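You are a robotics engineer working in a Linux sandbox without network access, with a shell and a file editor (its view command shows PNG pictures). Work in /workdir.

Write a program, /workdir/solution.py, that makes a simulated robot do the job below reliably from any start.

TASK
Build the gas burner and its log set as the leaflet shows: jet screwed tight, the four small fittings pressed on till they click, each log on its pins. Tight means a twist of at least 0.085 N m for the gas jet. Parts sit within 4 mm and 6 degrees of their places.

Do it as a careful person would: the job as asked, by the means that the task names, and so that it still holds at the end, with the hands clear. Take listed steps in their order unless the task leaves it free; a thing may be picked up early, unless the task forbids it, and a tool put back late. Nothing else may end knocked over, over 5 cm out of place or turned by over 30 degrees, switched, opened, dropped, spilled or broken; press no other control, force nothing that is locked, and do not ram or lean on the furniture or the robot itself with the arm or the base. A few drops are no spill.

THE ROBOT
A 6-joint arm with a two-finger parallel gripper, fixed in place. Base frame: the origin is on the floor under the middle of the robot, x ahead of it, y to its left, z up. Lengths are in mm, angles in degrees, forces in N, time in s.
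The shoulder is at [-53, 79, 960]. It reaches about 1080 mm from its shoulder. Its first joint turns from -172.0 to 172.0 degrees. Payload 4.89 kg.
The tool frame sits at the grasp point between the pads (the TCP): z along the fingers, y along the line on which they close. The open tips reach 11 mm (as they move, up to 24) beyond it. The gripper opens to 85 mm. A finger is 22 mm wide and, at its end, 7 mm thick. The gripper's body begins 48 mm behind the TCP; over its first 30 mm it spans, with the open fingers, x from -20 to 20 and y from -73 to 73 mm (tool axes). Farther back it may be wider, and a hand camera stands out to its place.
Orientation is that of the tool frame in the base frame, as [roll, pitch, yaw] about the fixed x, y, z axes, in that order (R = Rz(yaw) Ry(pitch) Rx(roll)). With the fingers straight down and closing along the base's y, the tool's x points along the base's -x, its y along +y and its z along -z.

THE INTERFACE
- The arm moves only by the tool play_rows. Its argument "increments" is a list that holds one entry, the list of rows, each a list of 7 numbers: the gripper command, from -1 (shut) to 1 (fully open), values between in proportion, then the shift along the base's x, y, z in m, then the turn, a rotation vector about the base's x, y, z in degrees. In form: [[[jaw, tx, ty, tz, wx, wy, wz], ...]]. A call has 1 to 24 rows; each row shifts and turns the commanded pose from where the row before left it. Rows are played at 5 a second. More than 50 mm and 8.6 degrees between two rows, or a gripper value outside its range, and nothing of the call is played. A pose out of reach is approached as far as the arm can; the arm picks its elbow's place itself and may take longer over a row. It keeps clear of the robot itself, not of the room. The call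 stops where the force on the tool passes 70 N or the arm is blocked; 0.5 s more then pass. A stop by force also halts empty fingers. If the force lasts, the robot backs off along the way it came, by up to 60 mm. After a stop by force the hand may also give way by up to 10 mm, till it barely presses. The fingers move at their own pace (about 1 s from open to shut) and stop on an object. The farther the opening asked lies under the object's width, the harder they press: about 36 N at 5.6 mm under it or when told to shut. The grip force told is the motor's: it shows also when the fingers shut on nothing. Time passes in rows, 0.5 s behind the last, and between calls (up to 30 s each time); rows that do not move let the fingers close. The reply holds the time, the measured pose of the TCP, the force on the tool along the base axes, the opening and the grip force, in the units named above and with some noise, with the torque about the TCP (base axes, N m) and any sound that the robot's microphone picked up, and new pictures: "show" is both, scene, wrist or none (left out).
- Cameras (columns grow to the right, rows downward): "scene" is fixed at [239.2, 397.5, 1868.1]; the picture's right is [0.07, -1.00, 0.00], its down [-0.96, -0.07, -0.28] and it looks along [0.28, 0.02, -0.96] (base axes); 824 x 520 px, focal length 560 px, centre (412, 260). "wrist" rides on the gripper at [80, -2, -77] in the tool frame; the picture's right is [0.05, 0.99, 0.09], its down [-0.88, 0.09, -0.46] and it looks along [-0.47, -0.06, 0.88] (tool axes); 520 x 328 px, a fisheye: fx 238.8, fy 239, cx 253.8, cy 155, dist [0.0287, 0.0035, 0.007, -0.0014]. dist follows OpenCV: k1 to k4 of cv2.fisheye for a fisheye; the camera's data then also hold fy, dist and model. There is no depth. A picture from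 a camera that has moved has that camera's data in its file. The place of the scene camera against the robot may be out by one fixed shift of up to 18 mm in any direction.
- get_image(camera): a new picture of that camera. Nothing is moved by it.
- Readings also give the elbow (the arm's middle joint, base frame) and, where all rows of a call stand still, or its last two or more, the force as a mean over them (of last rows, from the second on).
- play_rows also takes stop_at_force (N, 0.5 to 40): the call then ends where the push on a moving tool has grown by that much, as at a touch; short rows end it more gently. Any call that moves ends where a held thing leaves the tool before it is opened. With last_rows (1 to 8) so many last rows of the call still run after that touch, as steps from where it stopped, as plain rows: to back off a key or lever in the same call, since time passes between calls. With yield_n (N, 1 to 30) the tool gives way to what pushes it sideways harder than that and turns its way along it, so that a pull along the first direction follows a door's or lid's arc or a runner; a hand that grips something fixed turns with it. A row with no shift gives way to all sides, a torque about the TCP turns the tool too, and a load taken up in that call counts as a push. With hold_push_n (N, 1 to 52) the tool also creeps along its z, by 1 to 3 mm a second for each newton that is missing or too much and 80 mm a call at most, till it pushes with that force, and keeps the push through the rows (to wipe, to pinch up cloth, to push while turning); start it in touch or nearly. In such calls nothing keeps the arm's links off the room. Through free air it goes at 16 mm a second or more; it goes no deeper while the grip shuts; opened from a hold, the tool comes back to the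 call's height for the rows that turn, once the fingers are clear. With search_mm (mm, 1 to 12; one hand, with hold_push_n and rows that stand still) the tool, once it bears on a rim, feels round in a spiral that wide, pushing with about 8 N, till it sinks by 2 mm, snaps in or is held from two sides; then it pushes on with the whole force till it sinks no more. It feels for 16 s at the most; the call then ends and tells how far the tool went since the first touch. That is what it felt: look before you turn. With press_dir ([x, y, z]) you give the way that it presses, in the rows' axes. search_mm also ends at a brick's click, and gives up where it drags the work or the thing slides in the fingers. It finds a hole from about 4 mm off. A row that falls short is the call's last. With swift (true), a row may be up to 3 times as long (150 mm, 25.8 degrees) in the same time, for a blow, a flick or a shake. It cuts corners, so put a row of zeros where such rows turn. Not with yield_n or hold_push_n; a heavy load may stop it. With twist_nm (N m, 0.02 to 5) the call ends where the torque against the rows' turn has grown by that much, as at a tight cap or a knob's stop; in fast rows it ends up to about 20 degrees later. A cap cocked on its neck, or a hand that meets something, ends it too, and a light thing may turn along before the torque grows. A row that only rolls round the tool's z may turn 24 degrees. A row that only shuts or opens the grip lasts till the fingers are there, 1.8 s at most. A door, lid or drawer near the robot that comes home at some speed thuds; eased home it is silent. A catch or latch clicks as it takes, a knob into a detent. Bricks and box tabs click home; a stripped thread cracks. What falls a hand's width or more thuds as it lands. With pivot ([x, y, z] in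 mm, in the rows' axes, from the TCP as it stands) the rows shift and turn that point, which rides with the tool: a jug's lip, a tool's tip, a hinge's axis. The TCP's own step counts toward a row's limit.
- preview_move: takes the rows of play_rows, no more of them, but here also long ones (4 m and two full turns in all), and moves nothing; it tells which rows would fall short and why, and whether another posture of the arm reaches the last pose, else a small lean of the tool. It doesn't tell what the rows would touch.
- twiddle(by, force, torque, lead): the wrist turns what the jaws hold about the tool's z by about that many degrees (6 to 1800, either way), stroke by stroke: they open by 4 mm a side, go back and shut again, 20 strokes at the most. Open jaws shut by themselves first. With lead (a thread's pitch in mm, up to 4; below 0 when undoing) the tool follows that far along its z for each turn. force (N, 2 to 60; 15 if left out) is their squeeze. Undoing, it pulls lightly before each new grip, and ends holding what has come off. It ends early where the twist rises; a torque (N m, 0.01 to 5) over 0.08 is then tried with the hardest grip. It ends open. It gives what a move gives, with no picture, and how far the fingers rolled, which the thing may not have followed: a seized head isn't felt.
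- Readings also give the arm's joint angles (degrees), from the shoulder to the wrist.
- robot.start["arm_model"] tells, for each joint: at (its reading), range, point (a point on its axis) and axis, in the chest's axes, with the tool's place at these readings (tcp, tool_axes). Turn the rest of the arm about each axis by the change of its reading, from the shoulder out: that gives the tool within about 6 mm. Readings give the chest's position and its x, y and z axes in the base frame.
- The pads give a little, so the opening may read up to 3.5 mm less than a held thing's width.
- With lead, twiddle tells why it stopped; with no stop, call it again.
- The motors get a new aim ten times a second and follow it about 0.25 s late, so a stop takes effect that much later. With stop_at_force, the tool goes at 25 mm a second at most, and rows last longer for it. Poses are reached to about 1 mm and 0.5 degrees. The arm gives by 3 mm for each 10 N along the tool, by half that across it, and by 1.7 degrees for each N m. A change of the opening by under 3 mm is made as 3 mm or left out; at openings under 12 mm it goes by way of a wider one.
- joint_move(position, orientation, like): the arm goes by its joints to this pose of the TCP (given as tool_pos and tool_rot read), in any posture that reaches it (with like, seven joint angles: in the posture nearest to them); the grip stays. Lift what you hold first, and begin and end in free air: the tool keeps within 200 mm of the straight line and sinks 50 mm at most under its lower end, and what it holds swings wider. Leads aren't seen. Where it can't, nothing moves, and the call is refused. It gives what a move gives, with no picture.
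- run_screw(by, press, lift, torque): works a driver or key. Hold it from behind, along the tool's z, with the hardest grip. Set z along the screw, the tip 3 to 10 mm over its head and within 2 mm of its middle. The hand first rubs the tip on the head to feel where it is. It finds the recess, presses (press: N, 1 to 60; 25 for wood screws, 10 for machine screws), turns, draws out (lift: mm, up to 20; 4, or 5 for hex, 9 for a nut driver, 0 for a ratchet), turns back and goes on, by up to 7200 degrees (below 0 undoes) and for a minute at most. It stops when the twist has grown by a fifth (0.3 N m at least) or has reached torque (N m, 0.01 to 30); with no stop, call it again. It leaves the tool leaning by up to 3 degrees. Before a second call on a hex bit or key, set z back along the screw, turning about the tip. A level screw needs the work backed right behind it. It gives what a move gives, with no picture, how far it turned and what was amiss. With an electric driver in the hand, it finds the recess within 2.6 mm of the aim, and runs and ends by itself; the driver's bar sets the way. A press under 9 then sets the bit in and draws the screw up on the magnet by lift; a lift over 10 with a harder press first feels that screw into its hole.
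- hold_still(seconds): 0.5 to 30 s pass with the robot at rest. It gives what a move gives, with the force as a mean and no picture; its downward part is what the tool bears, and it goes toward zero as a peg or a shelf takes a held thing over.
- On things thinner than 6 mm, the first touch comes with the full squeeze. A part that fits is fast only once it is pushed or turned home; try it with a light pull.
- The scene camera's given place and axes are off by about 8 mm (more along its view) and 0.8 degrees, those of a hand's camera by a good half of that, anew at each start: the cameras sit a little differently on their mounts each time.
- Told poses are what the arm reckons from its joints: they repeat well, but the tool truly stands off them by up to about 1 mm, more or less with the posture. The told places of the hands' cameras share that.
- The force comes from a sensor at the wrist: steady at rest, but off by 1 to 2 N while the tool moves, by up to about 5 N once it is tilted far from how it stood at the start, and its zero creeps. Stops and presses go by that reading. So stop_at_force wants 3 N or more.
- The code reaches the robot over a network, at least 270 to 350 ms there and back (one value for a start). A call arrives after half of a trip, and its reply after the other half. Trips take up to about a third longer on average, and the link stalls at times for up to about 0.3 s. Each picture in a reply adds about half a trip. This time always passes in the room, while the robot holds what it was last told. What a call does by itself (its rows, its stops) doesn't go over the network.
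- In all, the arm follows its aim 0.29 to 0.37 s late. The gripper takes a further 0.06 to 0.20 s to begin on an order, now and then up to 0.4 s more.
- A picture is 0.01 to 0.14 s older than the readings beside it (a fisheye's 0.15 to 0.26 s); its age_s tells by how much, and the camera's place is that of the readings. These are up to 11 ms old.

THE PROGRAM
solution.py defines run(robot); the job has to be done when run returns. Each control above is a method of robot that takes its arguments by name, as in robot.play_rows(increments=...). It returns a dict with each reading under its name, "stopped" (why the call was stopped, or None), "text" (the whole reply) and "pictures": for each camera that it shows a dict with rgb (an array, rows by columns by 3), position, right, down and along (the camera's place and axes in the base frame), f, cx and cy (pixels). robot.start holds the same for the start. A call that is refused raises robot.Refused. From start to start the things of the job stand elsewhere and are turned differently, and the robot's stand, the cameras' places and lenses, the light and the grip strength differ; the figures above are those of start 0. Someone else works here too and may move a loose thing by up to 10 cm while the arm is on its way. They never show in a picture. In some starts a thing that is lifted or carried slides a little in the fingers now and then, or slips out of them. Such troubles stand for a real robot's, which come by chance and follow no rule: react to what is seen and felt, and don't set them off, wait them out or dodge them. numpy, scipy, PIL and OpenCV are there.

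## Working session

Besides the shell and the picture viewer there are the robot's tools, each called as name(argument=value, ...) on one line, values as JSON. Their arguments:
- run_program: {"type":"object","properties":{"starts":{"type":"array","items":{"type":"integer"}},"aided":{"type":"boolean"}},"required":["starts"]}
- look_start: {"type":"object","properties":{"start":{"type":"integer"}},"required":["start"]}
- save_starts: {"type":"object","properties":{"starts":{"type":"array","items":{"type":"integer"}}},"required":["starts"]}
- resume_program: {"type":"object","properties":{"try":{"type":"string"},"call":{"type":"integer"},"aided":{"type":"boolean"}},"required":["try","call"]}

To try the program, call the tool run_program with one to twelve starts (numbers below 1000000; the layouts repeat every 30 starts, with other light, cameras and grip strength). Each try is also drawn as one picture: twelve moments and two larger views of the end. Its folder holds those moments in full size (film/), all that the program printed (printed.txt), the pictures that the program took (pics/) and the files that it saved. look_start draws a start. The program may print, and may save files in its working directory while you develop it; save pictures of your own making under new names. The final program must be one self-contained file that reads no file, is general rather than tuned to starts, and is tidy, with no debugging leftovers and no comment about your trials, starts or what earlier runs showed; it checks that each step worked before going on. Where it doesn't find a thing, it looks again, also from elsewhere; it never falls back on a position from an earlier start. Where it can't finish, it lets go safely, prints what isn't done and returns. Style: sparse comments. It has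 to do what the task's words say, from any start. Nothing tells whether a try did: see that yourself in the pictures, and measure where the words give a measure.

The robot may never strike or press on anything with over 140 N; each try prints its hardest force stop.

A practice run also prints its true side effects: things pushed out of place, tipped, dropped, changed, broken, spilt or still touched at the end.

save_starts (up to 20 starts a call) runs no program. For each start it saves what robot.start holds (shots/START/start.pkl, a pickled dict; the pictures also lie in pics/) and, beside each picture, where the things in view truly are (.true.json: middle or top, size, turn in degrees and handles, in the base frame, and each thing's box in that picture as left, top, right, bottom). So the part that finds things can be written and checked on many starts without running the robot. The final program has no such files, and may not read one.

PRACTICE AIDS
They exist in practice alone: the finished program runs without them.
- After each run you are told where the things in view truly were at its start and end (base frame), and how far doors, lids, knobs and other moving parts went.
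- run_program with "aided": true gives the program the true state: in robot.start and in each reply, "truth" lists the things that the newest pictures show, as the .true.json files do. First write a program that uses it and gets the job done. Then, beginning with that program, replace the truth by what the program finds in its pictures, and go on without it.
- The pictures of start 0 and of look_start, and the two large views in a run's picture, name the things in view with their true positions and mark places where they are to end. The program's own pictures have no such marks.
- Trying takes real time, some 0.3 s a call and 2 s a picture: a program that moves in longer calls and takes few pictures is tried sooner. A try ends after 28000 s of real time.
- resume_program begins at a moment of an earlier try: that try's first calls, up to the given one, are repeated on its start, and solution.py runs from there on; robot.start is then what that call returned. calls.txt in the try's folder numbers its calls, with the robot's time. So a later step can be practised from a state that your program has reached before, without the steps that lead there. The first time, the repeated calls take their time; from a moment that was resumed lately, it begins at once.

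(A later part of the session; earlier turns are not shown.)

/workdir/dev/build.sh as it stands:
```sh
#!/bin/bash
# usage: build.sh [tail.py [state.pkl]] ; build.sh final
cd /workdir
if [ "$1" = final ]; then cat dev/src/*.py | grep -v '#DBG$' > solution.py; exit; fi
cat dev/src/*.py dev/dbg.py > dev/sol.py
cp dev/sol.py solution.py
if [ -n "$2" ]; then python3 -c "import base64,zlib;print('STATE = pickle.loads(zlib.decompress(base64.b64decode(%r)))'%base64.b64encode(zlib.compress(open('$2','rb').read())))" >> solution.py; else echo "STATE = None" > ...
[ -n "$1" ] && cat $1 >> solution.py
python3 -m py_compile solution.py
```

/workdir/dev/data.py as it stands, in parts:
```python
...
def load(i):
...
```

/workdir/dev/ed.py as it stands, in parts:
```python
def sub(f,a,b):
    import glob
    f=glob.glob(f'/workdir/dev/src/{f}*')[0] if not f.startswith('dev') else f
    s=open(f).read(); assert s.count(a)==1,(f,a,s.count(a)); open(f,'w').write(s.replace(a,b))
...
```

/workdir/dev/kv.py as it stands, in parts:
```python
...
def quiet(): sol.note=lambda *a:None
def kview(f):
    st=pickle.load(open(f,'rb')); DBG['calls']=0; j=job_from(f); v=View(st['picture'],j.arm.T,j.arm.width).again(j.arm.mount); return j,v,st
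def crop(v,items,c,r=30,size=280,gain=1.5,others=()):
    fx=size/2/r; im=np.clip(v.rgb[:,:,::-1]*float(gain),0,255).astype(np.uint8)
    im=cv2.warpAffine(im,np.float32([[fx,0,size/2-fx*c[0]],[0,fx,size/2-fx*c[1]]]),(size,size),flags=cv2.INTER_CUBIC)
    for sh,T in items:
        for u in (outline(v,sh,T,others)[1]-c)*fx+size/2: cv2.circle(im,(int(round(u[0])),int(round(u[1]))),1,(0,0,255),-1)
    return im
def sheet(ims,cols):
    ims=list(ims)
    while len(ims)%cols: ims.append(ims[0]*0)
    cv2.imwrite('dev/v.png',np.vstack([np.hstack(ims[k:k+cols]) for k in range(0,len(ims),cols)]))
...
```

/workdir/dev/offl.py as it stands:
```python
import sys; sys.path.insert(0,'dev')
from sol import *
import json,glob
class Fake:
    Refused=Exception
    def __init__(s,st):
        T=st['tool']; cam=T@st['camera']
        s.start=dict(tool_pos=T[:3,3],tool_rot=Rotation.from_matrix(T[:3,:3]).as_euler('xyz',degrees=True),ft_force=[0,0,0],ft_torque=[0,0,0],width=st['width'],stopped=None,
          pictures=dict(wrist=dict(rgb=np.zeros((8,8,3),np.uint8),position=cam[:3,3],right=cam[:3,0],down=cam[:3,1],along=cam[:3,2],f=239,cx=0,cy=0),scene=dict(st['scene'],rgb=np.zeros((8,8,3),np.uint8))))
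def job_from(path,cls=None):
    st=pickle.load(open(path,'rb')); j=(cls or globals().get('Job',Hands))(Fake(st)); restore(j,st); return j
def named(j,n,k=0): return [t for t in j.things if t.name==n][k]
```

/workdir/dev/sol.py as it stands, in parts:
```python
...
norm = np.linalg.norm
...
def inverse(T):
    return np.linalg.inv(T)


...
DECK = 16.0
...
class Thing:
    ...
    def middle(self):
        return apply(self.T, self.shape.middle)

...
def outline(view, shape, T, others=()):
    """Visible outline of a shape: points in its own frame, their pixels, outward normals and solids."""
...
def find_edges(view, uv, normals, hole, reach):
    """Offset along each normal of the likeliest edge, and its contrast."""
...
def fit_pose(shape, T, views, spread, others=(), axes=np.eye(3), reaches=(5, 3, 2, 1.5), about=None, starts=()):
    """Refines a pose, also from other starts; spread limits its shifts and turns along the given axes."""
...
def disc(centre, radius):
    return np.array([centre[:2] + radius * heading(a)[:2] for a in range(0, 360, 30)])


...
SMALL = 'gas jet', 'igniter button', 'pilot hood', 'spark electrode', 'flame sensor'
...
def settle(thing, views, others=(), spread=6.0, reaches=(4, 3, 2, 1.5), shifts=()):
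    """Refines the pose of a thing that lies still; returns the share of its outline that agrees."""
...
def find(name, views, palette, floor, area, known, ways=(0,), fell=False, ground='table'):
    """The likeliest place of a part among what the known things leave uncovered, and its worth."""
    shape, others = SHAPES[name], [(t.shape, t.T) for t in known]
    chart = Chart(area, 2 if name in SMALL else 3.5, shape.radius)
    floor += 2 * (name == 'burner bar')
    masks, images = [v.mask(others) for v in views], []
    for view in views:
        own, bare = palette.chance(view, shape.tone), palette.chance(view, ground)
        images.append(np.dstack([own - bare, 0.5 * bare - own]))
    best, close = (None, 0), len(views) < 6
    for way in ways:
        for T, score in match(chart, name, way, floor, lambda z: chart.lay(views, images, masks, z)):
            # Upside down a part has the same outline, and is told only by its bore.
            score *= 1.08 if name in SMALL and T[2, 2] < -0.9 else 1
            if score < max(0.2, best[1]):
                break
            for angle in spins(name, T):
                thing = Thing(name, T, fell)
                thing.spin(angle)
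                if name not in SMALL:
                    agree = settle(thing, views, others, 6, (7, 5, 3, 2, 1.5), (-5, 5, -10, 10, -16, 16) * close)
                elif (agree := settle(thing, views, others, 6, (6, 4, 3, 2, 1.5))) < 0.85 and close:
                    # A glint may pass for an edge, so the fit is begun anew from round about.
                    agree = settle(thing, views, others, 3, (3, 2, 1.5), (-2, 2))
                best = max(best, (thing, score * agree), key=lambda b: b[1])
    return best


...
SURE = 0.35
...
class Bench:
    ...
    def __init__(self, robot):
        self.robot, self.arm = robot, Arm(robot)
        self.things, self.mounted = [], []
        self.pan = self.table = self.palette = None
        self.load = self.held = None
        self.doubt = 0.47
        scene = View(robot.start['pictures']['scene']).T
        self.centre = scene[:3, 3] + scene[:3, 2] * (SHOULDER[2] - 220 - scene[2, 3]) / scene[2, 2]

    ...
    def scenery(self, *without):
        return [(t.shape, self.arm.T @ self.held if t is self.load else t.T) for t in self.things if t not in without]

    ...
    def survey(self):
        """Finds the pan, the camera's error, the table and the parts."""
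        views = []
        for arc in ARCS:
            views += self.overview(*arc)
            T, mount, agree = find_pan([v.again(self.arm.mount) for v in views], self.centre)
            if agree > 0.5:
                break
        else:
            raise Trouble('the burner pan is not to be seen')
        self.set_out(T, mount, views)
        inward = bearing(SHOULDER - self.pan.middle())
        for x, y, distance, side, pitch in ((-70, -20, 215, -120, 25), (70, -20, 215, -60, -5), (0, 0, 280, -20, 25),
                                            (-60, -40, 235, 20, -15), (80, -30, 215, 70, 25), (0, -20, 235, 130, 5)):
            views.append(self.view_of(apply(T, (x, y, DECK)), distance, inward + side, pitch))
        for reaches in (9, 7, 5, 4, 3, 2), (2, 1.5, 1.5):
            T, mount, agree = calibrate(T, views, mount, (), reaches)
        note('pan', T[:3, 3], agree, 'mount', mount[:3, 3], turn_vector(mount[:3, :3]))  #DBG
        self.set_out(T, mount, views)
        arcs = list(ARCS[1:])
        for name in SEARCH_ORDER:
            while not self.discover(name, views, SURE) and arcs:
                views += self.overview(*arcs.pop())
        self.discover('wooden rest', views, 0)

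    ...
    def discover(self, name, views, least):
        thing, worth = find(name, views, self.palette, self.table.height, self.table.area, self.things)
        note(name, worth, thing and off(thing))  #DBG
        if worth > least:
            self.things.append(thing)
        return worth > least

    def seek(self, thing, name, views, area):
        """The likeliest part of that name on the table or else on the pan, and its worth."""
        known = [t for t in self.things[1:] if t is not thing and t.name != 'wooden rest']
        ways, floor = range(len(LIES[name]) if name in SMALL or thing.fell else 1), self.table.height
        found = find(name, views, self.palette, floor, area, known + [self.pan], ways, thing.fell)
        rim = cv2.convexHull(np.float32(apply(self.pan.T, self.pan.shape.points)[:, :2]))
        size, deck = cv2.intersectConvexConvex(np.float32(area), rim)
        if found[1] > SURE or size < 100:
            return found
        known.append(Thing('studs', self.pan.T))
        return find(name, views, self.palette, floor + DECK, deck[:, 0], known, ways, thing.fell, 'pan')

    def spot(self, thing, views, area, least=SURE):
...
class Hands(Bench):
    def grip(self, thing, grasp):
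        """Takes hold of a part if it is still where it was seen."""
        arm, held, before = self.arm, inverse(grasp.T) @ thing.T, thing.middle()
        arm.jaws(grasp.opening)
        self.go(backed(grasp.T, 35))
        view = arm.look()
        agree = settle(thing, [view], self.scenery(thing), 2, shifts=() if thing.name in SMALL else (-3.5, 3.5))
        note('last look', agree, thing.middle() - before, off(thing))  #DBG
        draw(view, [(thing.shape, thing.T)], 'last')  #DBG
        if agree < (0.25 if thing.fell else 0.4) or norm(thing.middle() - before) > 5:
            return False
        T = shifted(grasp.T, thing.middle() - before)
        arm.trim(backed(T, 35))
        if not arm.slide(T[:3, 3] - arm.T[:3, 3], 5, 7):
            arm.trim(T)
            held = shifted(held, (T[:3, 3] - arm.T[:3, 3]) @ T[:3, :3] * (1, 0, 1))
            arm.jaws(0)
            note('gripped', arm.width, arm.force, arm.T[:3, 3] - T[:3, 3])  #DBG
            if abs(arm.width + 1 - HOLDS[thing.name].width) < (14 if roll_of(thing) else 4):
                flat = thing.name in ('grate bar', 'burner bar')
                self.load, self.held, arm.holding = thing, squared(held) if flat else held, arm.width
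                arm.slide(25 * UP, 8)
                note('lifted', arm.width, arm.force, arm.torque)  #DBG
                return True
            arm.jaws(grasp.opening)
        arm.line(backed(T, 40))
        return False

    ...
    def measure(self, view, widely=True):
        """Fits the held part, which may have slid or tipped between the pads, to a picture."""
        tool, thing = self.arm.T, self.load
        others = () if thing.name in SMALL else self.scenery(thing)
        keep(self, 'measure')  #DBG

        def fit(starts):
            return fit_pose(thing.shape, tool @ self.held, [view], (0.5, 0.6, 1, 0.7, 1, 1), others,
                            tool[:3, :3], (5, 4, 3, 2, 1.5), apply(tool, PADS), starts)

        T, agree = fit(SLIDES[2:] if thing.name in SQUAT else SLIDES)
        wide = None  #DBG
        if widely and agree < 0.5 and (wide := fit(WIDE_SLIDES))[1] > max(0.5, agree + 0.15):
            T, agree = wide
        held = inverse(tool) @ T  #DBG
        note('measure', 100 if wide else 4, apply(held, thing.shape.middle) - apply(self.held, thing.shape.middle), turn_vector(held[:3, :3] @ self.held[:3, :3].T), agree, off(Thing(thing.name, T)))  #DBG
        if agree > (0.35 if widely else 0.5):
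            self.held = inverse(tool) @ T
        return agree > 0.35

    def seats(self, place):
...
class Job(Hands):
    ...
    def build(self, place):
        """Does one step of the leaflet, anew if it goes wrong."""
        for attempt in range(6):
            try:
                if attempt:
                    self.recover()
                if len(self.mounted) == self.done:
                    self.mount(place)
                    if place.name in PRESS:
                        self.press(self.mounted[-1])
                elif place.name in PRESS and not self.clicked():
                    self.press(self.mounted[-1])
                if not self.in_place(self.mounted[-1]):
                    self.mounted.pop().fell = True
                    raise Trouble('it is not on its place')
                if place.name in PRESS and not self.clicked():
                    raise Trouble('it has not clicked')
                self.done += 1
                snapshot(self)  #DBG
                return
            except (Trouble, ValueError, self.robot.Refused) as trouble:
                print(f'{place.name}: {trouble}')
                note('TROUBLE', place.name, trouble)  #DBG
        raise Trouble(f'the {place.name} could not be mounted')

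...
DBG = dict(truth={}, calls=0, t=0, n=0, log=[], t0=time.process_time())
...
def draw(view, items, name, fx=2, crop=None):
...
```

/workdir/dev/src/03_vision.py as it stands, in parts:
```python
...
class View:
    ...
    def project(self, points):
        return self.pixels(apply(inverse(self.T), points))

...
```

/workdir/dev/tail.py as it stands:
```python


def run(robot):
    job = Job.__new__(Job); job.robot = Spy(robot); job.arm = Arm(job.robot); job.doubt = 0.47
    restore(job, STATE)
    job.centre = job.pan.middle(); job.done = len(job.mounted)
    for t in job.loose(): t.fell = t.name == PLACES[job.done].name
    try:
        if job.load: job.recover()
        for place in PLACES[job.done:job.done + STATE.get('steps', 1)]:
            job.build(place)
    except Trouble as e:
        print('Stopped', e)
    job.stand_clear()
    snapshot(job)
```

```bash
cd /workdir && cat dev/src/03_vision.py; cat > dev/t_a.py <<'E'
from kv import *
quiet()
ims=[]
for f in ['runs/055_start212/k0395_spot15.pkl','runs/055_start212/k0503_spot15.pkl','runs/049_start196/k0306_spot3.pkl','runs/055_start218/k0388_spot3.pkl']:
    j,v,st=kview(f); t=j.things[int(f.split('spot')[1][:-4])]
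    u,w=j.seek(t,t.name,[v],disc(t.middle(),40)); print(f,w)
    c=v.project(u.middle()[None])[0]
    ims+= [crop(v,[],c,150,500,1.0),crop(v,[(u.shape,u.T)],c,150,500,1.0)]
sheet(ims,4)
E
python3 dev/t_a.py
```

```text
# ---------------------------------------------------------------- pictures and outline fitting

class View:
    """A picture, its camera, and the hand as it stood when it was taken."""

    def __init__(self, picture, tool=None, width=85):
        self.rgb = picture['rgb']
        U, _, Vt = np.linalg.svd(np.array([picture['right'], picture['down'], picture['along']]).T)
        self.told = self.T = pose(picture['position'], U @ Vt)
        self.f = np.array([picture['f'], picture.get('fy', picture['f'])])
        self.c = np.array([picture['cx'], picture['cy']])
        self.k = picture['dist'] if picture.get('model') == 'fisheye' else None
        self.tool = tool
        self.hand = [] if tool is None else [(hand_shape(round(width)), tool)]
        r, g, b = cv2.split(self.rgb.astype(np.float32))
        self.channels = cv2.GaussianBlur(np.dstack([(r + g + b) / 3, 1.2 * (r - g), (r + g) / 2 - b]),
                                         (0, 0), 0.5)
        r, g, b = cv2.split(np.log(cv2.GaussianBlur(self.rgb.astype(np.float32), (0, 0), 0.7) + 12))
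        self.shades = np.dstack([(r + g + b) / 3, r - g, g - b])
        self.chances, self.covers = {}, {}

    def again(self, mount):
        """The same picture, with a better value for the camera's error."""
        self.T, self.covers = self.told @ mount, {}
        return self

    def bulge(self, angle):
        a = angle * angle
        return 1 + a * (self.k[0] + a * (self.k[1] + a * (self.k[2] + a * self.k[3])))

    def pixels(self, local):
        if self.k is None:
            return local[..., :2] / np.maximum(local[..., 2:], 1e-3) * self.f + self.c
        r = np.hypot(local[..., 0], local[..., 1]) + 1e-9
        angle = np.minimum(np.arctan2(r, local[..., 2]), 1.5)
        return local[..., :2] * (angle * self.bulge(angle) / r)[..., None] * self.f + self.c

    def project(self, points):
        return self.pixels(apply(inverse(self.T), points))

    def rays(self, uv):
        m = (np.asarray(uv, float) - self.c) / self.f
        if self.k is None:
            return unit(np.concatenate([m, np.ones_like(m[..., :1])], -1)) @ self.T[:3, :3].T
        r = angle = norm(m, axis=-1, keepdims=True) + 1e-9
        for _ in range(6):
            angle = r / self.bulge(angle)
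        return np.concatenate([m * np.sin(angle) / r, np.cos(angle)], -1) @ self.T[:3, :3].T

    def inside(self, uv, margin=5):
        rows, cols = self.rgb.shape[:2]
        ok = (uv >= margin).all(-1) & (uv[..., 0] < cols - 1 - margin) & (uv[..., 1] < rows - 1 - margin)
        if self.k is not None:
            ok &= norm(uv - (cols / 2, rows / 2), axis=-1) < 0.52 * cols
        return ok

    def mask(self, scene=()):
        """One where neither the hand nor the scene is in the picture, at half size."""
        if not self.covers:
            rows, cols = self.rgb.shape[:2]
            uv = np.dstack(np.meshgrid(np.arange(0, cols, 2), np.arange(0, rows, 2)))
            self.covers = {'frame': self.inside(uv, 3), 'rays': self.rays(uv).reshape(-1, 3) @ self.T[:3, :3]}
        free = self.covers['frame'].copy()
        for shape, T in (*self.hand, *scene):
            key = shape, T.tobytes()
            if key not in self.covers:
                self.covers[key] = cast([(shape, inverse(self.T) @ T)], np.zeros(3), self.covers['rays']) < 0
            free &= self.covers[key].reshape(free.shape)
        return np.float32(free)

    def shades_at(self, points):
        uv = self.project(points)
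        return sample(self.shades, uv[None])[0][sample(self.mask(), uv[None] / 2)[0] > 0.99]


def sample(image, uv, mode=cv2.INTER_LINEAR):
    uv = np.asarray(uv, np.float32)
    return cv2.remap(image, uv[..., 0], uv[..., 1], mode, borderMode=cv2.BORDER_REPLICATE)


def passes(rays, centre, radius):
    along = rays @ centre
    return (centre @ centre - along ** 2 < radius ** 2) & (along > -radius)


def cast(scene, origin, rays):
    """Index of the first solid that each ray meets, or -1."""
    nearest, first, k = np.full(len(rays), np.inf), np.full(len(rays), -1), 0
    for shape, T in scene:
        o = (origin - T[:3, 3]) @ T[:3, :3]
        near = np.nonzero(passes(rays, apply(T, shape.middle) - origin, shape.radius))[0]
        d = rays[near] @ T[:3, :3]
        for solid in shape.solids:
            close = passes(d, solid.middle - o, solid.radius) if len(near) else near
            if close.any():
                i, slope = near[close], d[close] @ solid.planes[:, :3].T
                t = -(solid.planes[:, :3] @ o + solid.planes[:, 3]) / np.where(slope == 0, 1e-9, slope)
                enter = np.where(slope < 0, t, -np.inf).max(1)
                leave = np.where(slope >= 0, t, np.inf).min(1)
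                hit = (enter < leave) & (enter > 0) & (enter < nearest[i])
                nearest[i[hit]], first[i[hit]] = enter[hit], k
            k += 1
    return first


def outline(view, shape, T, others=()):
    """Visible outline of a shape: points in its own frame, their pixels, outward normals and solids."""
    eye = apply(inverse(T), view.T[:3, 3])
    rows = [np.zeros((0, 7))]
    for k, solid in enumerate(shape.solids):
        if solid.radius * view.f[0] < 1.9 * norm(solid.middle - eye):
            continue
        d = unit(solid.points - eye)
        ahead = unit(d.mean(0))
        if (d @ ahead).min() < 0.05:
            continue
        side = unit(np.cross(ahead, (0.3, 0.5, 0.81)))
        flat = np.c_[d @ side, d @ np.cross(ahead, side)] / (d @ ahead)[:, None]
        i = cv2.convexHull(np.float32(flat * 1000), returnPoints=False)[:, 0]
        j = np.roll(i, -1)
        length = norm(d[i] - d[j], axis=1) * view.f[0] + 1e-9
        ends = np.r_[0, np.cumsum(length)]
        step = 1.5 if ends[-1] < 300 else 4.0
        at = np.arange(step / 2, ends[-1], step)
        e = np.searchsorted(ends, at, side='right') - 1
        a, b = solid.points[i[e]], solid.points[j[e]]
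        t = (at - ends[e]) / length[e]
        wa, wb = (1 - t) * norm(b - eye, axis=1), t * norm(a - eye, axis=1)
        out = unit(np.cross(a - eye, b - eye))
        out *= -np.sign(out @ ahead)[:, None]
        rows.append(np.c_[a + (b - a) * (wb / (wa + wb))[:, None], out, np.full(len(e), k)])
    rows = np.vstack(rows)
    points, out, origin = apply(T, rows[:, :3]), rows[:, 3:6] @ T[:3, :3].T, view.T[:3, 3]
    uv, rays = view.project(points), unit(points - origin)
    scene = [(shape, T), *others, *view.hand]
    tones = np.array([s.tone for part, _ in scene for s in part.solids] + ['table'])
    inner = cast(scene, origin, unit(rays - out * 0.5 / view.f[0]))
    outer = cast(scene, origin, unit(rays + out / view.f[0]))
    ok = view.inside(uv) & (inner == rows[:, 6]) & (tones[inner] != tones[outer]) & (tones[outer] != 'hand')
    normals = unit(view.project(points + 0.1 * out) - uv)
    return rows[ok, :3], uv[ok], normals[ok], [shape.solids[k] for k in inner[ok]]


def find_edges(view, uv, normals, hole, reach):
    """Offset along each normal of the likeliest edge, and its contrast."""
    steps = np.arange(-reach - 1.5, reach + 1.6, 0.5)
    profile = sample(view.channels, uv[:, None] + normals[:, None] * steps[:, None], cv2.INTER_CUBIC)
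    change = profile[:, 3:] - profile[:, :-3]
    contrast = norm(change, axis=2)
    contrast[hole] = np.maximum(change[hole, :, 0], 0) * 60 / (profile[hole, :, 0].max(1, keepdims=True) + 10)
    at = (steps[3:] + steps[:-3]) / 2
    mid = contrast[:, 1:-1]
    worth = mid * (mid >= contrast[:, :-2]) * (mid > contrast[:, 2:]) * np.exp(-0.6 * (at[1:-1] / reach) ** 2)
    row, j = np.arange(len(uv)), worth.argmax(1) + 1
    a, b, c = contrast[row, j - 1], contrast[row, j], contrast[row, j + 1]
    found = worth.max(1) > 0
    offset = at[j] + 0.25 * (a - c) / np.minimum(a - 2 * b + c, -1e-6)
    return np.where(found, offset, reach), np.where(found, b, 0)


def fit_outline(place, spread, shape, views, others=(), reaches=(5, 3, 2, 1.5)):
    """Adjusts parameters x until the shape's outline lies on the edges in the pictures.

    place(x, view) gives the camera's and the shape's pose; spread tells how far x may stray from zero.
    Returns x and the share of the outline that lies on an edge.
    """
    spread = np.array(spread, float)
    x, agree = np.zeros(len(spread)), 0.0
    for reach in reaches:
        marks = []
        for view in views:
            view.T, T = place(x, view)
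            points, uv, normals, solids = outline(view, shape, T, others)
            if len(points):
                offset, contrast = find_edges(view, uv, normals, np.array([s.tone == 'hole' for s in solids]), reach)
                marks.append((view, points, uv + normals * offset[:, None], normals,
                              np.clip((contrast - 4) / 25, 0, 1), [s.trust for s in solids]))
        if not marks:
            return x, 0.0

        def misses(y):
            out = []
            for view, points, target, normals, *_ in marks:
                camera, T = place(y, view)
                out.append(((view.pixels(apply(inverse(camera) @ T, points)) - target) * normals).sum(1))
            return np.concatenate(out)

        weight, trust = [np.concatenate([m[k] for m in marks]) for k in (4, 5)]
        miss = misses(x)
        slope = np.array([misses(x + 0.01 * e) - miss for e in np.eye(len(x))]).T / 0.01
        step = np.zeros(len(x))
        for scale in np.geomspace(reach / 2, max(0.35, reach / 6), 8):
            w = weight * trust ** min(1, 2 / reach) / (1 + ((miss + slope @ step) / scale) ** 2)
            step = -np.linalg.solve(slope.T @ (slope * w[:, None]) + np.diag(spread ** -2),
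                                    slope.T @ (w * miss) + x / spread ** 2)
        x = x + step
        agree = np.average((abs(miss + slope @ step) * trust ** 0.4 < 0.8) & (weight > 0.15), weights=trust)
    return x, agree


def fit_pose(shape, T, views, spread, others=(), axes=np.eye(3), reaches=(5, 3, 2, 1.5), about=None, starts=()):
    """Refines a pose, also from other starts; spread limits its shifts and turns along the given axes."""
    frame = pose(apply(T, shape.middle) if about is None else about, axes)
    best = T, -1.0
    for start in (np.zeros(6), *starts):
        local = twist(start) @ inverse(frame) @ T
        x, agree = fit_outline(lambda y, view: (view.T, frame @ twist(y) @ local),
                               spread, shape, views, others, reaches)
        if agree > best[1] + 0.05:
            best = frame @ twist(x) @ local, agree
    return best


def calibrate(pan, views, mount, others=(), reaches=(9, 7, 5, 4, 3, 2, 1.5, 1.5)):
    """Finds the pan's pose together with the error of the hand camera's told place."""
    def place(x, view):
        return view.told @ mount @ twist(x[4:]), pan @ pose(x[:3], rz(x[3]))

    x, agree = fit_outline(place, [20, 20, 20, 5, 4, 4, 7, 0.6, 0.6, 0.6],
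                           SHAPES['burner pan'], views, others, reaches)
    return pan @ pose(x[:3], rz(x[3])), mount @ twist(x[4:]), agree


runs/055_start212/k0395_spot15.pkl 0.2685856083286627
runs/055_start212/k0503_spot15.pkl 0.2751787944386403
runs/049_start196/k0306_spot3.pkl 0.34630941115812053
runs/055_start218/k0388_spot3.pkl 0.4473355079225718
```

View /workdir/dev/v.png

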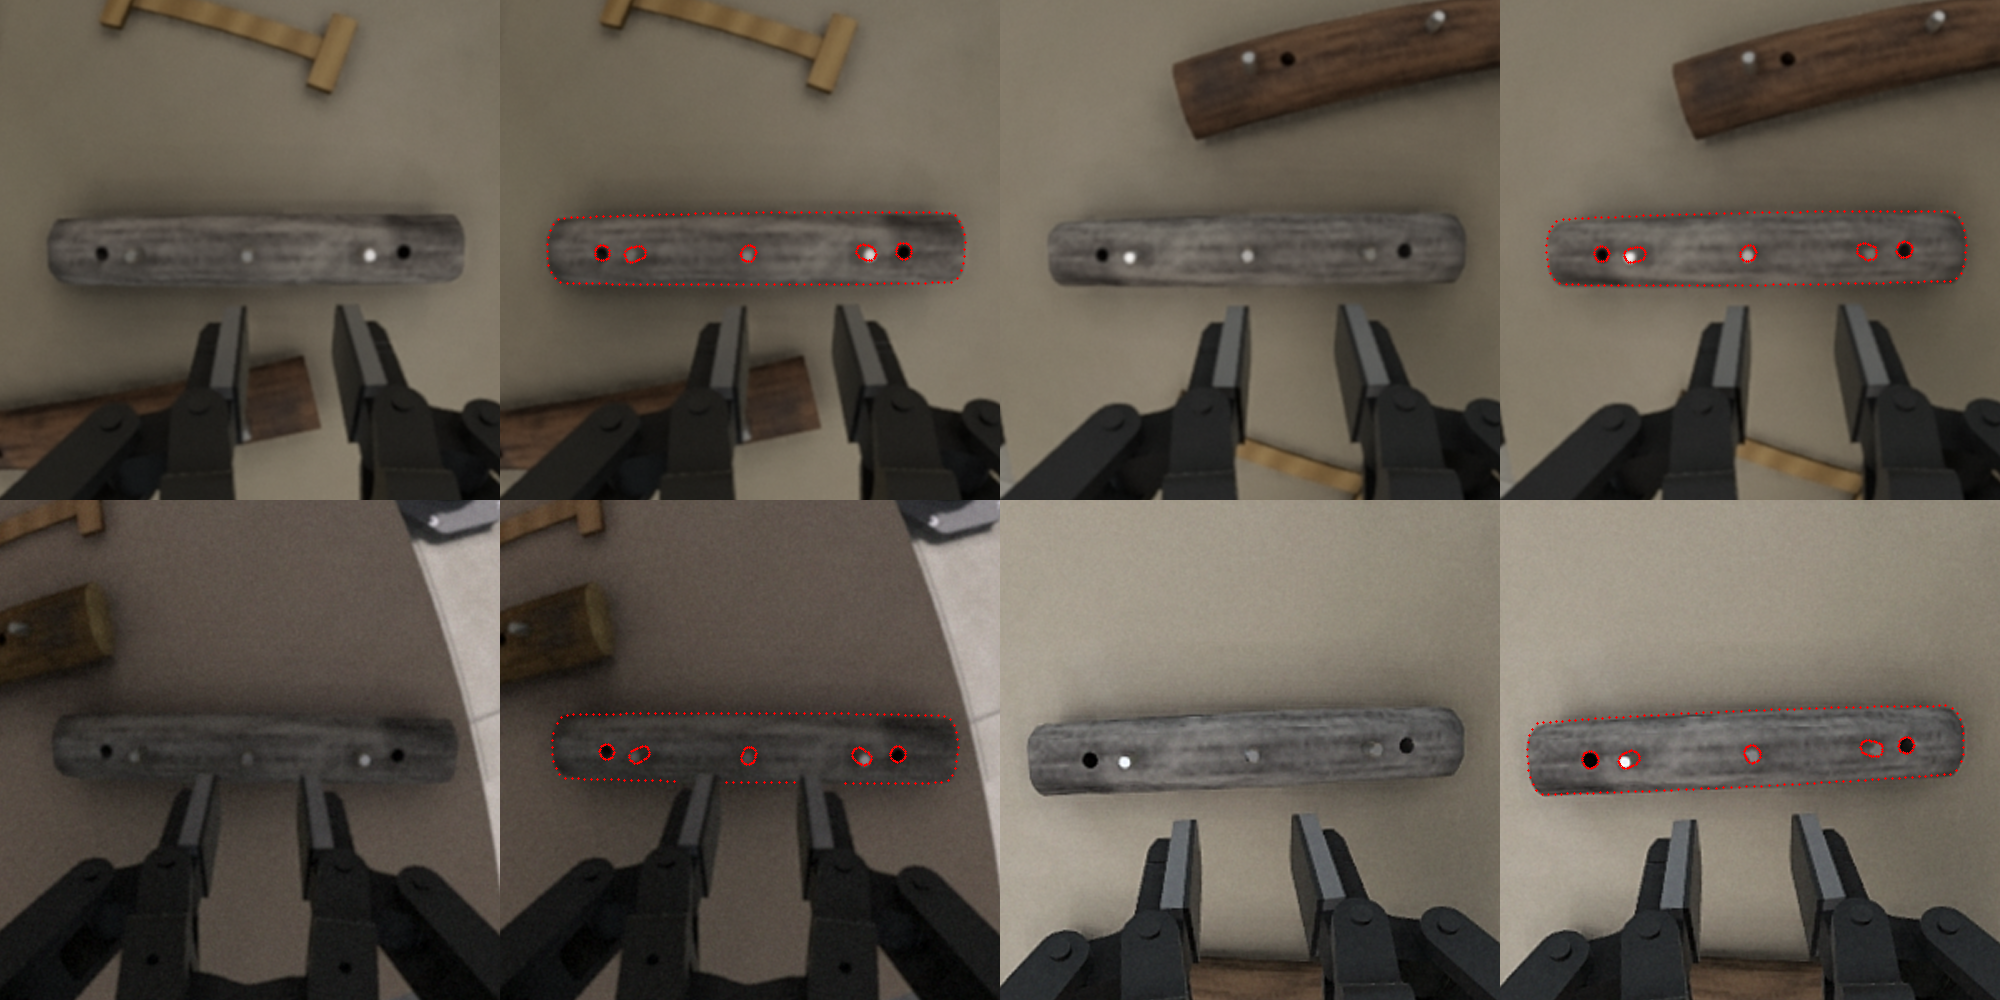

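```bash
cd /workdir && sed -n 1,187p dev/src/02_models.py; cat > dev/t_a.py <<'E'
from kv import *
quiet()
for f in ['runs/055_start212/k0395_spot15.pkl','runs/055_start212/k0503_spot15.pkl','runs/049_start196/k0306_spot3.pkl','runs/055_start218/k0388_spot3.pkl','runs/055_start222/k0396_spot3.pkl','runs/049_start177/k0389_spot3.pkl']:
    j,v,st=kview(f); t=j.things[int(f.split('spot')[1][:-4])]
    u,w=j.seek(t,t.name,[v],disc(t.middle(),40)); print(f,w,'mean',v.rgb.mean())
    pts,uv,n,sol_=outline(v,u.shape,u.T)
    o,c=find_edges(v,uv,n,np.array([s.tone=='hole' for s in sol_]),1.5)
    tones=np.array([s.tone for s in sol_]); tr=np.array([s.trust for s in sol_])
    for k in set(tones):
        m=tones==k
        print('  ',k,m.sum(),'w',tr[m].sum().round(),'contrast',np.percentile(c[m],[25,50,75]).round(1),'strong',(c[m]>7.75).mean().round(2),'on',((c[m]>7.75)&(abs(o[m])*tr[m]**.4<.8)).mean().round(2),'off',np.percentile(o[m&(c>5)],[25,50,75]).round(2))
E
python3 dev/t_a.py
```

```text
# ---------------------------------------------------------------- shapes of the kit

class Solid:
    """A convex piece of one material; trust tells how exact its outline is."""

    def __init__(self, tone, points, trust=1.0):
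        self.tone, self.points, self.trust = tone, np.array(points, float), trust
        hull = ConvexHull(self.points)
        self.faces = self.points[hull.simplices]
        distinct = np.unique(np.round(hull.equations, 4), axis=0, return_index=True)[1]
        self.planes = hull.equations[distinct]
        self.box = np.array([self.points.min(0), self.points.max(0)])
        self.middle = self.box.mean(0)
        self.radius = norm(self.points - self.middle, axis=1).max()


class Shape:
    def __init__(self, *solids):
        self.solids, self.bulk = solids, [s for s in solids if s.tone != 'hole']
        self.points = np.vstack([s.points for s in self.bulk])
        self.box = np.array([self.points.min(0), self.points.max(0)])
        self.middle = self.box.mean(0)
        self.radius = norm(self.points - self.middle, axis=1).max()
        self.boxes = np.array([s.box for s in self.bulk])
        self.tone, self._skin = solids[0].tone, None

    def core(self):
        """The solids of the main material."""
        return Shape(*[s for s in self.solids if s.tone == self.tone])

    def holds(self, points):
        return np.any([(points @ s.planes[:, :3].T + s.planes[:, 3]).max(-1) < 0 for s in self.bulk], axis=0)

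    def skin(self):
        """Points all over the surface."""
        if self._skin is None:
            step = 3.0 if self.radius < 200 else 8.0
            points = []
            for a, b, c in np.vstack([s.faces for s in self.bulk]):
                n = int(max(norm(a - b), norm(b - c), norm(c - a)) / step) + 1
                i, j = np.nonzero(np.add.outer(np.arange(n + 1), np.arange(n + 1)) <= n)
                points.append(a + np.outer(i / n, b - a) + np.outer(j / n, c - a))
            points = np.vstack(points)
            self._skin = points[np.unique(np.floor(points / step), axis=0, return_index=True)[1]]
        return self._skin


def block(tone, xs, ys, zs, trust=1.0):
    return Solid(tone, list(itertools.product(xs, ys, zs)), trust)


def bevelled(tone, xs, ys, zs, bevel, trust=1.0):
    points = np.array(list(itertools.product(xs, ys, zs)))
    inward = bevel * np.sign(points.mean(0) - points)
    return Solid(tone, np.vstack([points + inward * (1 - axis) for axis in np.eye(3)]), trust)


def lathe(tone, profile, at=(0, 0), sides=24, trust=1.0):
    angles = (np.arange(sides) + 0.5) * 2 * np.pi / sides
    return Solid(tone, [(at[0] + r * np.cos(a), at[1] + r * np.sin(a), z)
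                        for r, z in profile for a in angles], trust)


def rod(tone, r, low, high, at=(0, 0), sides=24):
    return lathe(tone, [(r, low), (r, high)], at, sides)


def pin(low, high, at, tone='pin'):
    return lathe(tone, [(3.5, low), (3.5, high - 2.5), (2.3, high)], at, 16)


def log_shape(tone, half, r, axis, top, hole, pins=()):
    angles = np.arange(32) * np.pi / 16
    body = Solid(tone, [(x, r * np.cos(a), np.clip(axis + min(r, 21.4) * np.sin(a), 0, top))
                        for x in (-half, half) for a in angles], 0.1)
    holes = [rod('hole', 4.15, *span, (x, 0)) for x in (-hole, hole) for span in ((top - 1, top + 0.1), (-0.1, 1))]
    return Shape(body, *holes, *[pin(top, top + 15, (x, 0)) for x in pins])


def grate_shape():
    solids = [block('iron', (-76.6, 76.6), (-8.7, 8.7), (45.5, 55))]
    for s in (-1, 1):
        solids += [block('iron', (s * 59.3, s * 76.7), (-8.5, 8.5), (5.6, 45.5)),
                   block('iron', (s * 59.3, s * 76.7), (-15.6, 15.6), (0, 5.6)),
                   pin(55, 77.5, (s * 45, 0))]
    return Shape(*solids)


def bar_shape():
    ports = [rod('hole', 0.85, 22.1, 22.25, (x, y), 8) for x in range(-99, 100, 6) for y in (-4.5, 4.5)]
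    return Shape(block('shine', (-107.5, 112.5), (-12.3, 12.3), (21.2, 22.2), 0.4),
                 lathe('shine', [(14, 20.6), (10, 22.2)], (-122, 0), trust=0.4),
                 bevelled('steel', (-107.5, 112.9), (-12.7, 12.7), (4.2, 21.8), 1, 0.1),
                 lathe('steel', [(14.5, 0), (14.5, 20.4)], (-122, 0), trust=0.1),
                 block('pin', (112.9, 130.8), (-8.9, 8.9), (11, 12)),
                 block('steel', (112.9, 130.8), (-8.9, 8.9), (4, 11), 0.1),
                 rod('hole', 3.7, 11.5, 12.1, (122, 0)), *ports)


DECK = 16.0
SPINE = 17.5
STUDS = {'pilot hood': -85, 'spark electrode': -40, 'flame sensor': 5, 'igniter button': 110}
STUD_ROW = -86.4


def pan_shape():
    solids = [bevelled('pan', (-154.8, 154.8), (-107.25, 107.25), (4, DECK), 1),
              block('pan', (-90, 90), (-50, 50), (0, 4)),
              block('label', (29.9, 82.1), (-92, -80.8), (DECK, DECK + 0.3)),
              rod('brass', 12, DECK, 22.2, (-122, SPINE), 6),
              rod('brass', 3.4, 22.2, 30, (-122, SPINE), 12),
              rod('pin', 7.9, DECK, 38, (122, SPINE)),
              rod('pin', 2.8, 38, 50, (122, SPINE), 12)]
    for x in STUDS.values():
        solids += [rod('brass', 10.4, DECK, 20.2, (x, STUD_ROW)),
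                   pin(20.2, 30, (x, STUD_ROW), 'brass')]
    for x, y in itertools.product((-80, 80), (-68, 68)):
        solids.append(rod('pin', 2.8, DECK, 30, (x, SPINE + y), 12))
    return Shape(*solids)


SHAPES = {
    'burner pan': pan_shape(),
    'leaflet': Shape(block('card', (-210, 210), (4, 193), (0, 3)),
                     Solid('paper', [(x, y, z) for x in (-210, 210)
                                     for y, z in ((0, 0), (135, 265), (138, 263), (4, 0))])),
    'wooden rest': Shape(block('wood', (-62, 62), (-8, 8), (0, 6)),
                         *[block('wood', (s * 62, s * 78), (-25, 25), (0, 8)) for s in (-1, 1)]),
    'gas jet': Shape(rod('brass', 10.3, 0, 12.2, sides=6),
                     lathe('brass', [(6, 12.2), (6, 16), (2.8, 19)])),
    'burner bar': bar_shape(),
    'pilot hood': Shape(lathe('brass', [(8.3, 0), (8.3, 15.3), (5, 19.2)]),
                        rod('brass', 4.9, 19.2, 27.8),
                        lathe('brass', [(8.8, 27.8), (8.8, 30.4), (2.5, 36)])),
    'spark electrode': Shape(lathe('white', [(8.4, 0), (8.4, 18), (5.4, 28.6)]),
                             rod('pin', 1.1, 28.6, 40, sides=8)),
    'flame sensor': Shape(lathe('copper', [(8.3, 0), (8.3, 14.7), (4.2, 17.7)]),
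                          lathe('copper', [(4.2, 17.7), (4.2, 36), (1.8, 44)])),
    'igniter button': Shape(lathe('red', [(11.8, 0), (11.8, 18.2), (9.3, 21.2)]), rod('hole', 4.1, -0.1, 0.1)),
    'grate bar': grate_shape(),
    'oak log': log_shape('oak', 139.7, 23, 14.6, 34.2, 80, (-100, 0, 100)),
    'ash log': log_shape('ash', 114.8, 20, 15, 34.2, 80, (-58, 0, 58)),
    'birch log': log_shape('white', 74.6, 14.3, 10.8, 24.2, 49.7),
    'charred log': log_shape('iron', 69.8, 14.4, 10.8, 24.2, 45),
}
SHAPES['studs'] = Shape(*[s for s in SHAPES['burner pan'].solids if s.tone != 'pan'])


class Thing:
    def __init__(self, name, T, fell=False):
        self.name, self.shape, self.T, self.fell = name, SHAPES[name], T, fell
        self.bark, self.likeness = None, 0.45

    def middle(self):
        return apply(self.T, self.shape.middle)

    def spin(self, angle):
        centre = apply(self.T, self.shape.core().middle)
        self.T = pose(centre, rz(angle)) @ pose(-centre) @ self.T


# ---------------------------------------------------------------- shape of the hand

def tip_reach(width):
    """How far the fingertips reach beyond the TCP."""
    return np.sqrt(57.5 ** 2 - (width / 2 - 5.6) ** 2) - 33


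@lru_cache(None)
def hand_boxes(width):
    """Low and high corners of the boxes that fill the hand: four for the fingertips, the camera's last."""
    z, h = tip_reach(width), width / 2
    boxes = []
    for half, inner, outer, back, front in ((11, h, h + 7.5, z - 38, z), (9, h + 7.5, h + 12.5, z - 38, z - 6),
                                            (14, h + 1, h + 32, z - 62, z - 38),
                                            (20, min(h + 1, 8), max(h + 32, 68), -88, z - 62)):
        boxes += [((-half, s * inner, back), (half, s * outer, front)) for s in (-1, 1)]
    boxes += [((-20, -45, -106), (20, 45, -62)), ((-40, -40, -290), (40, 40, -104)),
              ((-60, -21, -125), (-20, 21, -85)), ((40, -20, -132), (102, 20, -82))]
    return np.sort(np.array(boxes, float), axis=1)


@lru_cache(None)
def hand_shape(width):
    return Shape(*[block('hand', *(box + [[-0.8], [0.8]]).T) for box in hand_boxes(width)[:-1]])


runs/055_start212/k0395_spot15.pkl 0.2685856083286627 mean 89.66870700437774
   hole 37 w 37.0 contrast [21.8 23.6 23.9] strong 1.0 on 0.51 off [-1.05 -0.7  -0.4 ]
   pin 65 w 65.0 contrast [ 5.5 12.3 24.7] strong 0.68 on 0.38 off [-1.13 -0.38  0.01]
   ash 131 w 13.0 contrast [ 6.   9.2 14. ] strong 0.61 on 0.61 off [-0.87 -0.14  0.53]
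runs/055_start212/k0503_spot15.pkl 0.2751787944386403 mean 92.14278846153846
   hole 37 w 37.0 contrast [21.7 22.6 22.9] strong 1.0 on 0.46 off [-1.22 -0.87 -0.32]
   pin 65 w 65.0 contrast [ 6.2 17.  44. ] strong 0.63 on 0.32 off [-0.86 -0.04  0.39]
   ash 132 w 13.0 contrast [ 7.  10.5 15.1] strong 0.69 on 0.69 off [-0.94 -0.54  0.29]
runs/049_start196/k0306_spot3.pkl 0.34630941115812053 mean 81.3843632739212
   hole 37 w 37.0 contrast [22.1 23.4 24.6] strong 1.0 on 0.46 off [-1.14 -0.89 -0.3 ]
   pin 65 w 65.0 contrast [ 5.2  9.6 17.2] strong 0.58 on 0.37 off [-0.88 -0.2   0.2 ]
   ash 115 w 12.0 contrast [ 5.   6.7 11.4] strong 0.47 on 0.47 off [-1.34 -0.17  0.51]
runs/055_start218/k0388_spot3.pkl 0.4473355079225718 mean 117.57868198874296
   hole 39 w 39.0 contrast [33.3 35.7 38.7] strong 1.0 on 1.0 off [-0.45 -0.27 -0.15]
   pin 69 w 69.0 contrast [11.4 21.6 35.6] strong 0.86 on 0.54 off [-0.88 -0.26  0.07]
   ash 138 w 14.0 contrast [12.9 19.7 31.4] strong 0.95 on 0.95 off [-0.88 -0.38  0.44]
runs/055_start222/k0396_spot3.pkl 0.5126063266047203 mean 90.229176438399
   hole 24 w 24.0 contrast [21.8 23.  24.8] strong 1.0 on 0.67 off [-0.99 -0.5  -0.19]
   pin 59 w 59.0 contrast [ 7.7 17.5 22.3] strong 0.75 on 0.37 off [-1.09 -0.39  0.23]
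   ash 117 w 12.0 contrast [ 7.2 10.2 13.5] strong 0.72 on 0.72 off [-0.66 -0.08  0.3 ]
runs/049_start177/k0389_spot3.pkl 0.5054167914331403 mean 97.39186014696685
   hole 40 w 40.0 contrast [22.3 23.  23.6] strong 1.0 on 0.45 off [-1.27 -0.89 -0.4 ]
   pin 68 w 68.0 contrast [ 6.2 13.7 33.5] strong 0.68 on 0.37 off [-1.01 -0.51  0.04]
   ash 129 w 13.0 contrast [ 9.6 12.2 15.7] strong 0.89 on 0.89 off [-0.99 -0.36  0.46]
```

```bash
cd /workdir && grep -n "ash" runs/055_start212/notes.txt | head -30; cat > dev/t_a.py <<'E'
from kv import *
import time
quiet(); t0=time.time()
rng=np.random.default_rng(0)
fs=glob.glob('runs/04[89]_start*/k*_*.pkl')+glob.glob('runs/05[045]_start*/k*_*.pkl'); rng.shuffle(fs)
R=[]
for f in fs:
    if time.time()-t0>200: break
    st=pickle.load(open(f,'rb'))
    kind='spot' if 'spot' in f else 'check' if 'check' in f else 'measure'
    k=st['load'] if kind=='measure' else int(f.split(kind)[1][:-4])
    if 'log' not in st['things'][k][0]: continue
    j,v,st=kview(f); t=j.things[k]
    if kind=='spot':
        if norm(v.T[:3,3]-t.middle())>290: continue
        settle(t,[v],j.scenery(t)); T=t.T
    elif kind=='measure':
        j.measure(v); T=j.arm.T@j.held
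    else: T=fit_pose(t.shape, t.T, [v], (1, 1, 1, 1, 1, 1), j.scenery(t))[0]
    pts,uv,n,s_=outline(v,t.shape,T,j.scenery(t))
    h=np.array([s.tone=='hole' for s in s_])
    if h.sum()<15: continue
    o,c=find_edges(v,uv,n,h,2)
    R.append((kind,t.name,np.median(c[h]),np.median(o[h&(c>8)]),v.rgb.mean()))
for kind in ('spot','measure','check'):
  for name in ('oak log','ash log','birch log','charred log'):
    a=np.array([r[2:] for r in R if r[0]==kind and r[1]==name])
    if len(a): print(kind,name,len(a),'contrast',np.percentile(a[:,0],[5,50,95]).round(),'off',np.nanpercentile(a[:,1],[5,25,50,75,95]).round(2),'corr',np.corrcoef(a[:,0],np.nan_to_num(a[:,1]))[0,1].round(2))
E
python3 dev/t_a.py 2>&1 | grep -v Warn
```

```text
3:[27 56s cpu10] ash log 0.30 off [0.  0.  1.4] yaw 136.0 tilt 0
4:[42 91s cpu13] ash log 0.31 off [-0.4 -0.3  1.4] yaw 136.0 tilt 0
5:[56 121s cpu15] ash log 0.31 off [-0.3 -0.2  1.4] yaw 136.0 tilt 0
231:[393 878s cpu73] ash log 0.32 off [ 0.3 -0.9  1.4] yaw 140.0 tilt 0
232:[395 884s cpu74] spot ash log 0.27 off [-0.  -0.8  1.4] yaw 140.0 tilt 0
233:[402 901s cpu75] spot ash log 0.29 off [ 0.3 -1.1  1.4] yaw 140.0 tilt 0
234:[416 930s cpu77] spot ash log 0 None
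235:[430 958s cpu79] spot ash log 0 None
236:[444 987s cpu82] spot ash log 0 None
237:[444 987s cpu82] TROUBLE ash log the ash log is not to be seen
238:[449 1003s cpu82] spot ash log 0.35 off [ 1.  -1.   1.4] yaw 140.0 tilt 0
239:[456 1020s cpu84] spot ash log 0.33 off [ 0.8 -0.2  1.4] yaw 140.0 tilt 0
240:[470 1048s cpu86] spot ash log 0 None
241:[484 1076s cpu88] spot ash log 0 None
242:[498 1105s cpu90] spot ash log 0 None
243:[498 1105s cpu90] TROUBLE ash log the ash log is not to be seen
244:[503 1121s cpu91] spot ash log 0.28 off [ 1.  -0.3  1.4] yaw 140.0 tilt 0
245:[510 1138s cpu93] spot ash log 0.34 off [ 1.  -0.3  1.4] yaw 140.0 tilt 0
246:[524 1166s cpu95] spot ash log 0 None
247:[538 1193s cpu96] spot ash log 0 None
248:[552 1222s cpu98] spot ash log 0 None
249:[552 1222s cpu98] TROUBLE ash log the ash log is not to be seen
250:[557 1238s cpu99] spot ash log 0.30 off [ 1.1 -0.3  1.4] yaw 140.0 tilt 0
251:[564 1255s cpu101] spot ash log 0.35 off [1.1 0.  1.4] yaw 140.0 tilt 0
252:[578 1283s cpu103] spot ash log 0 None
253:[592 1310s cpu104] spot ash log 0 None
254:[606 1339s cpu106] spot ash log 0 None
255:[606 1339s cpu106] TROUBLE ash log the ash log is not to be seen
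256:[611 1355s cpu106] spot ash log 0.31 off [ 1.  -0.5  1.4] yaw 140.0 tilt 0
257:[618 1372s cpu108] spot ash log 0.35 off [ 1.1 -0.3  1.4] yaw 140.0 tilt 0
  return _methods._mean(a, axis=axis, dtype=dtype,
  ret = ret.dtype.type(ret / rcount)
spot oak log 35 contrast [21. 29. 34.] off [-0.7  -0.56 -0.46 -0.33 -0.23] corr 0.93
spot ash log 45 contrast [23. 27. 36.] off [-0.92 -0.74 -0.5  -0.37 -0.28] corr 0.86
spot birch log 88 contrast [ 1. 29. 36.] off [-0.39 -0.22 -0.14 -0.05  0.02] corr 0.03
spot charred log 35 contrast [ 1. 28. 33.] off [-0.39 -0.17 -0.08  0.01  0.09] corr 0.11
measure oak log 75 contrast [21. 27. 34.] off [-0.14 -0.08 -0.03  0.01  0.08] corr 0.61
measure ash log 81 contrast [23. 28. 36.] off [-0.32 -0.18 -0.1  -0.02  0.07] corr 0.57
measure birch log 149 contrast [21. 26. 31.] off [-0.08  0.03  0.07  0.13  0.2 ] corr 0.71
measure charred log 61 contrast [19. 24. 30.] off [-0.01  0.05  0.09  0.11  0.14] corr 0.43
check oak log 35 contrast [20. 26. 33.] off [-0.68 -0.45 -0.4  -0.29 -0.23] corr 0.83
check ash log 35 contrast [20. 26. 34.] off [-0.57 -0.45 -0.3  -0.23 -0.2 ] corr 0.64
check birch log 64 contrast [21. 26. 33.] off [-0.28 -0.12 -0.07 -0.04  0.02] corr 0.75
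check charred log 28 contrast [20. 25. 30.] off [-0.12 -0.1  -0.06 -0.02  0.04] corr 0.54
```

```bash
cd /workdir && cp -r dev/src dev/bak/9 && cat > dev/e1.py <<'E'
from ed import *
sub('04',"""            # Upside down a part has the same outline, and is told only by its bore.
            score *= 1.08 if name in SMALL and T[2, 2] < -0.9 else 1
""","""            # Upside down a part has the same outline, and is told only by its bore; ash looks much like shade.
            score *= 1.08 if name in SMALL and T[2, 2] < -0.9 else 1.4 if name == 'ash log' else 1
""")
sub('07',"""        self.doubt = 0.47
""","""        self.doubt, self.rigour = 0.47, 1.0
""")
sub('07',"while not self.discover(name, views, SURE) and arcs:","while not self.discover(name, views, SURE if arcs else 0.7 * SURE) and arcs:")
sub('07',"""        return find(name, views, self.palette, floor + DECK, deck[:, 0], known, ways, thing.fell, 'pan')
""","""        on_pan = find(name, views, self.palette, floor + DECK, deck[:, 0], known, ways, thing.fell, 'pan')
        return max(found, on_pan, key=lambda f: f[1])
""")
sub('07',"""        if worth > least:
            thing.T = found.T
        draw(views[0], [(thing.shape, thing.T)], 'spot')  #DBG
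        return worth > least
""","""        if there := worth > least * self.rigour:
            thing.T = found.T
        draw(views[0], [(thing.shape, thing.T)], 'spot')  #DBG
        return there
""")
sub('08',"if agree < (0.25 if thing.fell else 0.4) or","if agree < (0.25 if thing.fell else 0.4 * self.rigour) or")
sub('08',"""        if agree > (0.35 if widely else 0.5):
            self.held = inverse(tool) @ T
        return agree > 0.35
""","""        if agree > (0.35 if widely else 0.5) * self.rigour:
            self.held = inverse(tool) @ T
        return agree > 0.35 * self.rigour
""")
sub('09',"""            try:
                if attempt:
""","""            self.rigour = min(1.0, 1.1 - 0.1 * attempt)
            try:
                if attempt:
""")
E
cd dev && cat ed.py && cd .. && PYTHONPATH=dev python3 dev/e1.py && dev/build.sh && cat dev/sum.sh
```

```text
def sub(f,a,b):
    import glob
    f=glob.glob(f'/workdir/dev/src/{f}*')[0] if not f.startswith('dev') else f
    s=open(f).read(); assert s.count(a)==1,(f,a,s.count(a)); open(f,'w').write(s.replace(a,b))
def method(f,name,new):
    """replace a def (method or function) by new text"""
    import glob,re
    f=glob.glob(f'/workdir/dev/src/{f}*')[0]
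    L=open(f).read().split('\n')
    ix=[i for i,l in enumerate(L) if re.match(r'\s*def %s\('%name,l)]; assert len(ix)==1,(name,ix)
    i=ix[0]; ind=len(L[i])-len(L[i].lstrip()); j=i+1
    while j<len(L) and (not L[j].strip() or len(L[j])-len(L[j].lstrip())>ind): j+=1
    while not L[j-1].strip(): j-=1
    open(f,'w').write('\n'.join(L[:i]+(new.strip('\n').split('\n') if new.strip() else [])+L[j+(0 if new.strip() else 1):]))
#!/bin/bash
# short summary of runs: sum.sh 029
cd /workdir
for d in $(ls -dv runs/$1_start*); do echo -n "== ${d#runs/}"; python3 - $d <<'P'
import sys,re
o=''; ease=0
for l in open(sys.argv[1]+'/notes.txt'):
    m=re.match(r'\[(\d+) \S+ \S+\] +(.*)',l)
    if not m: continue
    c,t=m.groups(); w=t.split()
    if 'TOUCH' in t: pass
    if t.startswith('try'): ease+=1
    if t.startswith('check'):
        a=re.findall(r'\] (\d\.\d\d) ',t)[0]; o+=f" {w[1][:2]}"+(a[1:] if float(a)<(0.55 if w[1] in('grate','ash') else 0.72) else '')+(f"x{ease}" if ease>1 else ''); ease=0
    elif t.startswith('JUDGE'): o+=' '+t
    elif t.startswith('TROUBLE'): o+=f"\n   [{c} {t[8:110]}]"
    elif t.startswith('fetch'): o+=' f'
    elif t.startswith('rake '): o+=f' RAKE@{c}'
    elif t.startswith('spot'):
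        a=float(re.findall(r' (\d(?:\.\d\d)?) ',t)[0])
        if a<0.55: o+=f' (spot@{c} {a})'
    elif t.startswith('last look'):
        if float(w[2])<0.55: o+=f' (last@{c} {w[2]})'
    elif t.startswith('measure'):
        a=float(re.findall(r'\] (\d\.\d\d) ',t)[0])
        if a<0.52 or int(w[1])>10: o+=f' (meas@{c} {a})'
    elif t.startswith('register'):
        if float(w[-1])<0.65: o+=f' (reg@{c} {w[-1]})'
    elif t.startswith('short'): o+=f' (short@{c})'
    elif t.startswith('>') and 'TOUCH' not in t and 'twiddle' not in t and "'snap'" not in t: o+=f' <{c} {t[12:70]}>'
print(o)
P
done
```

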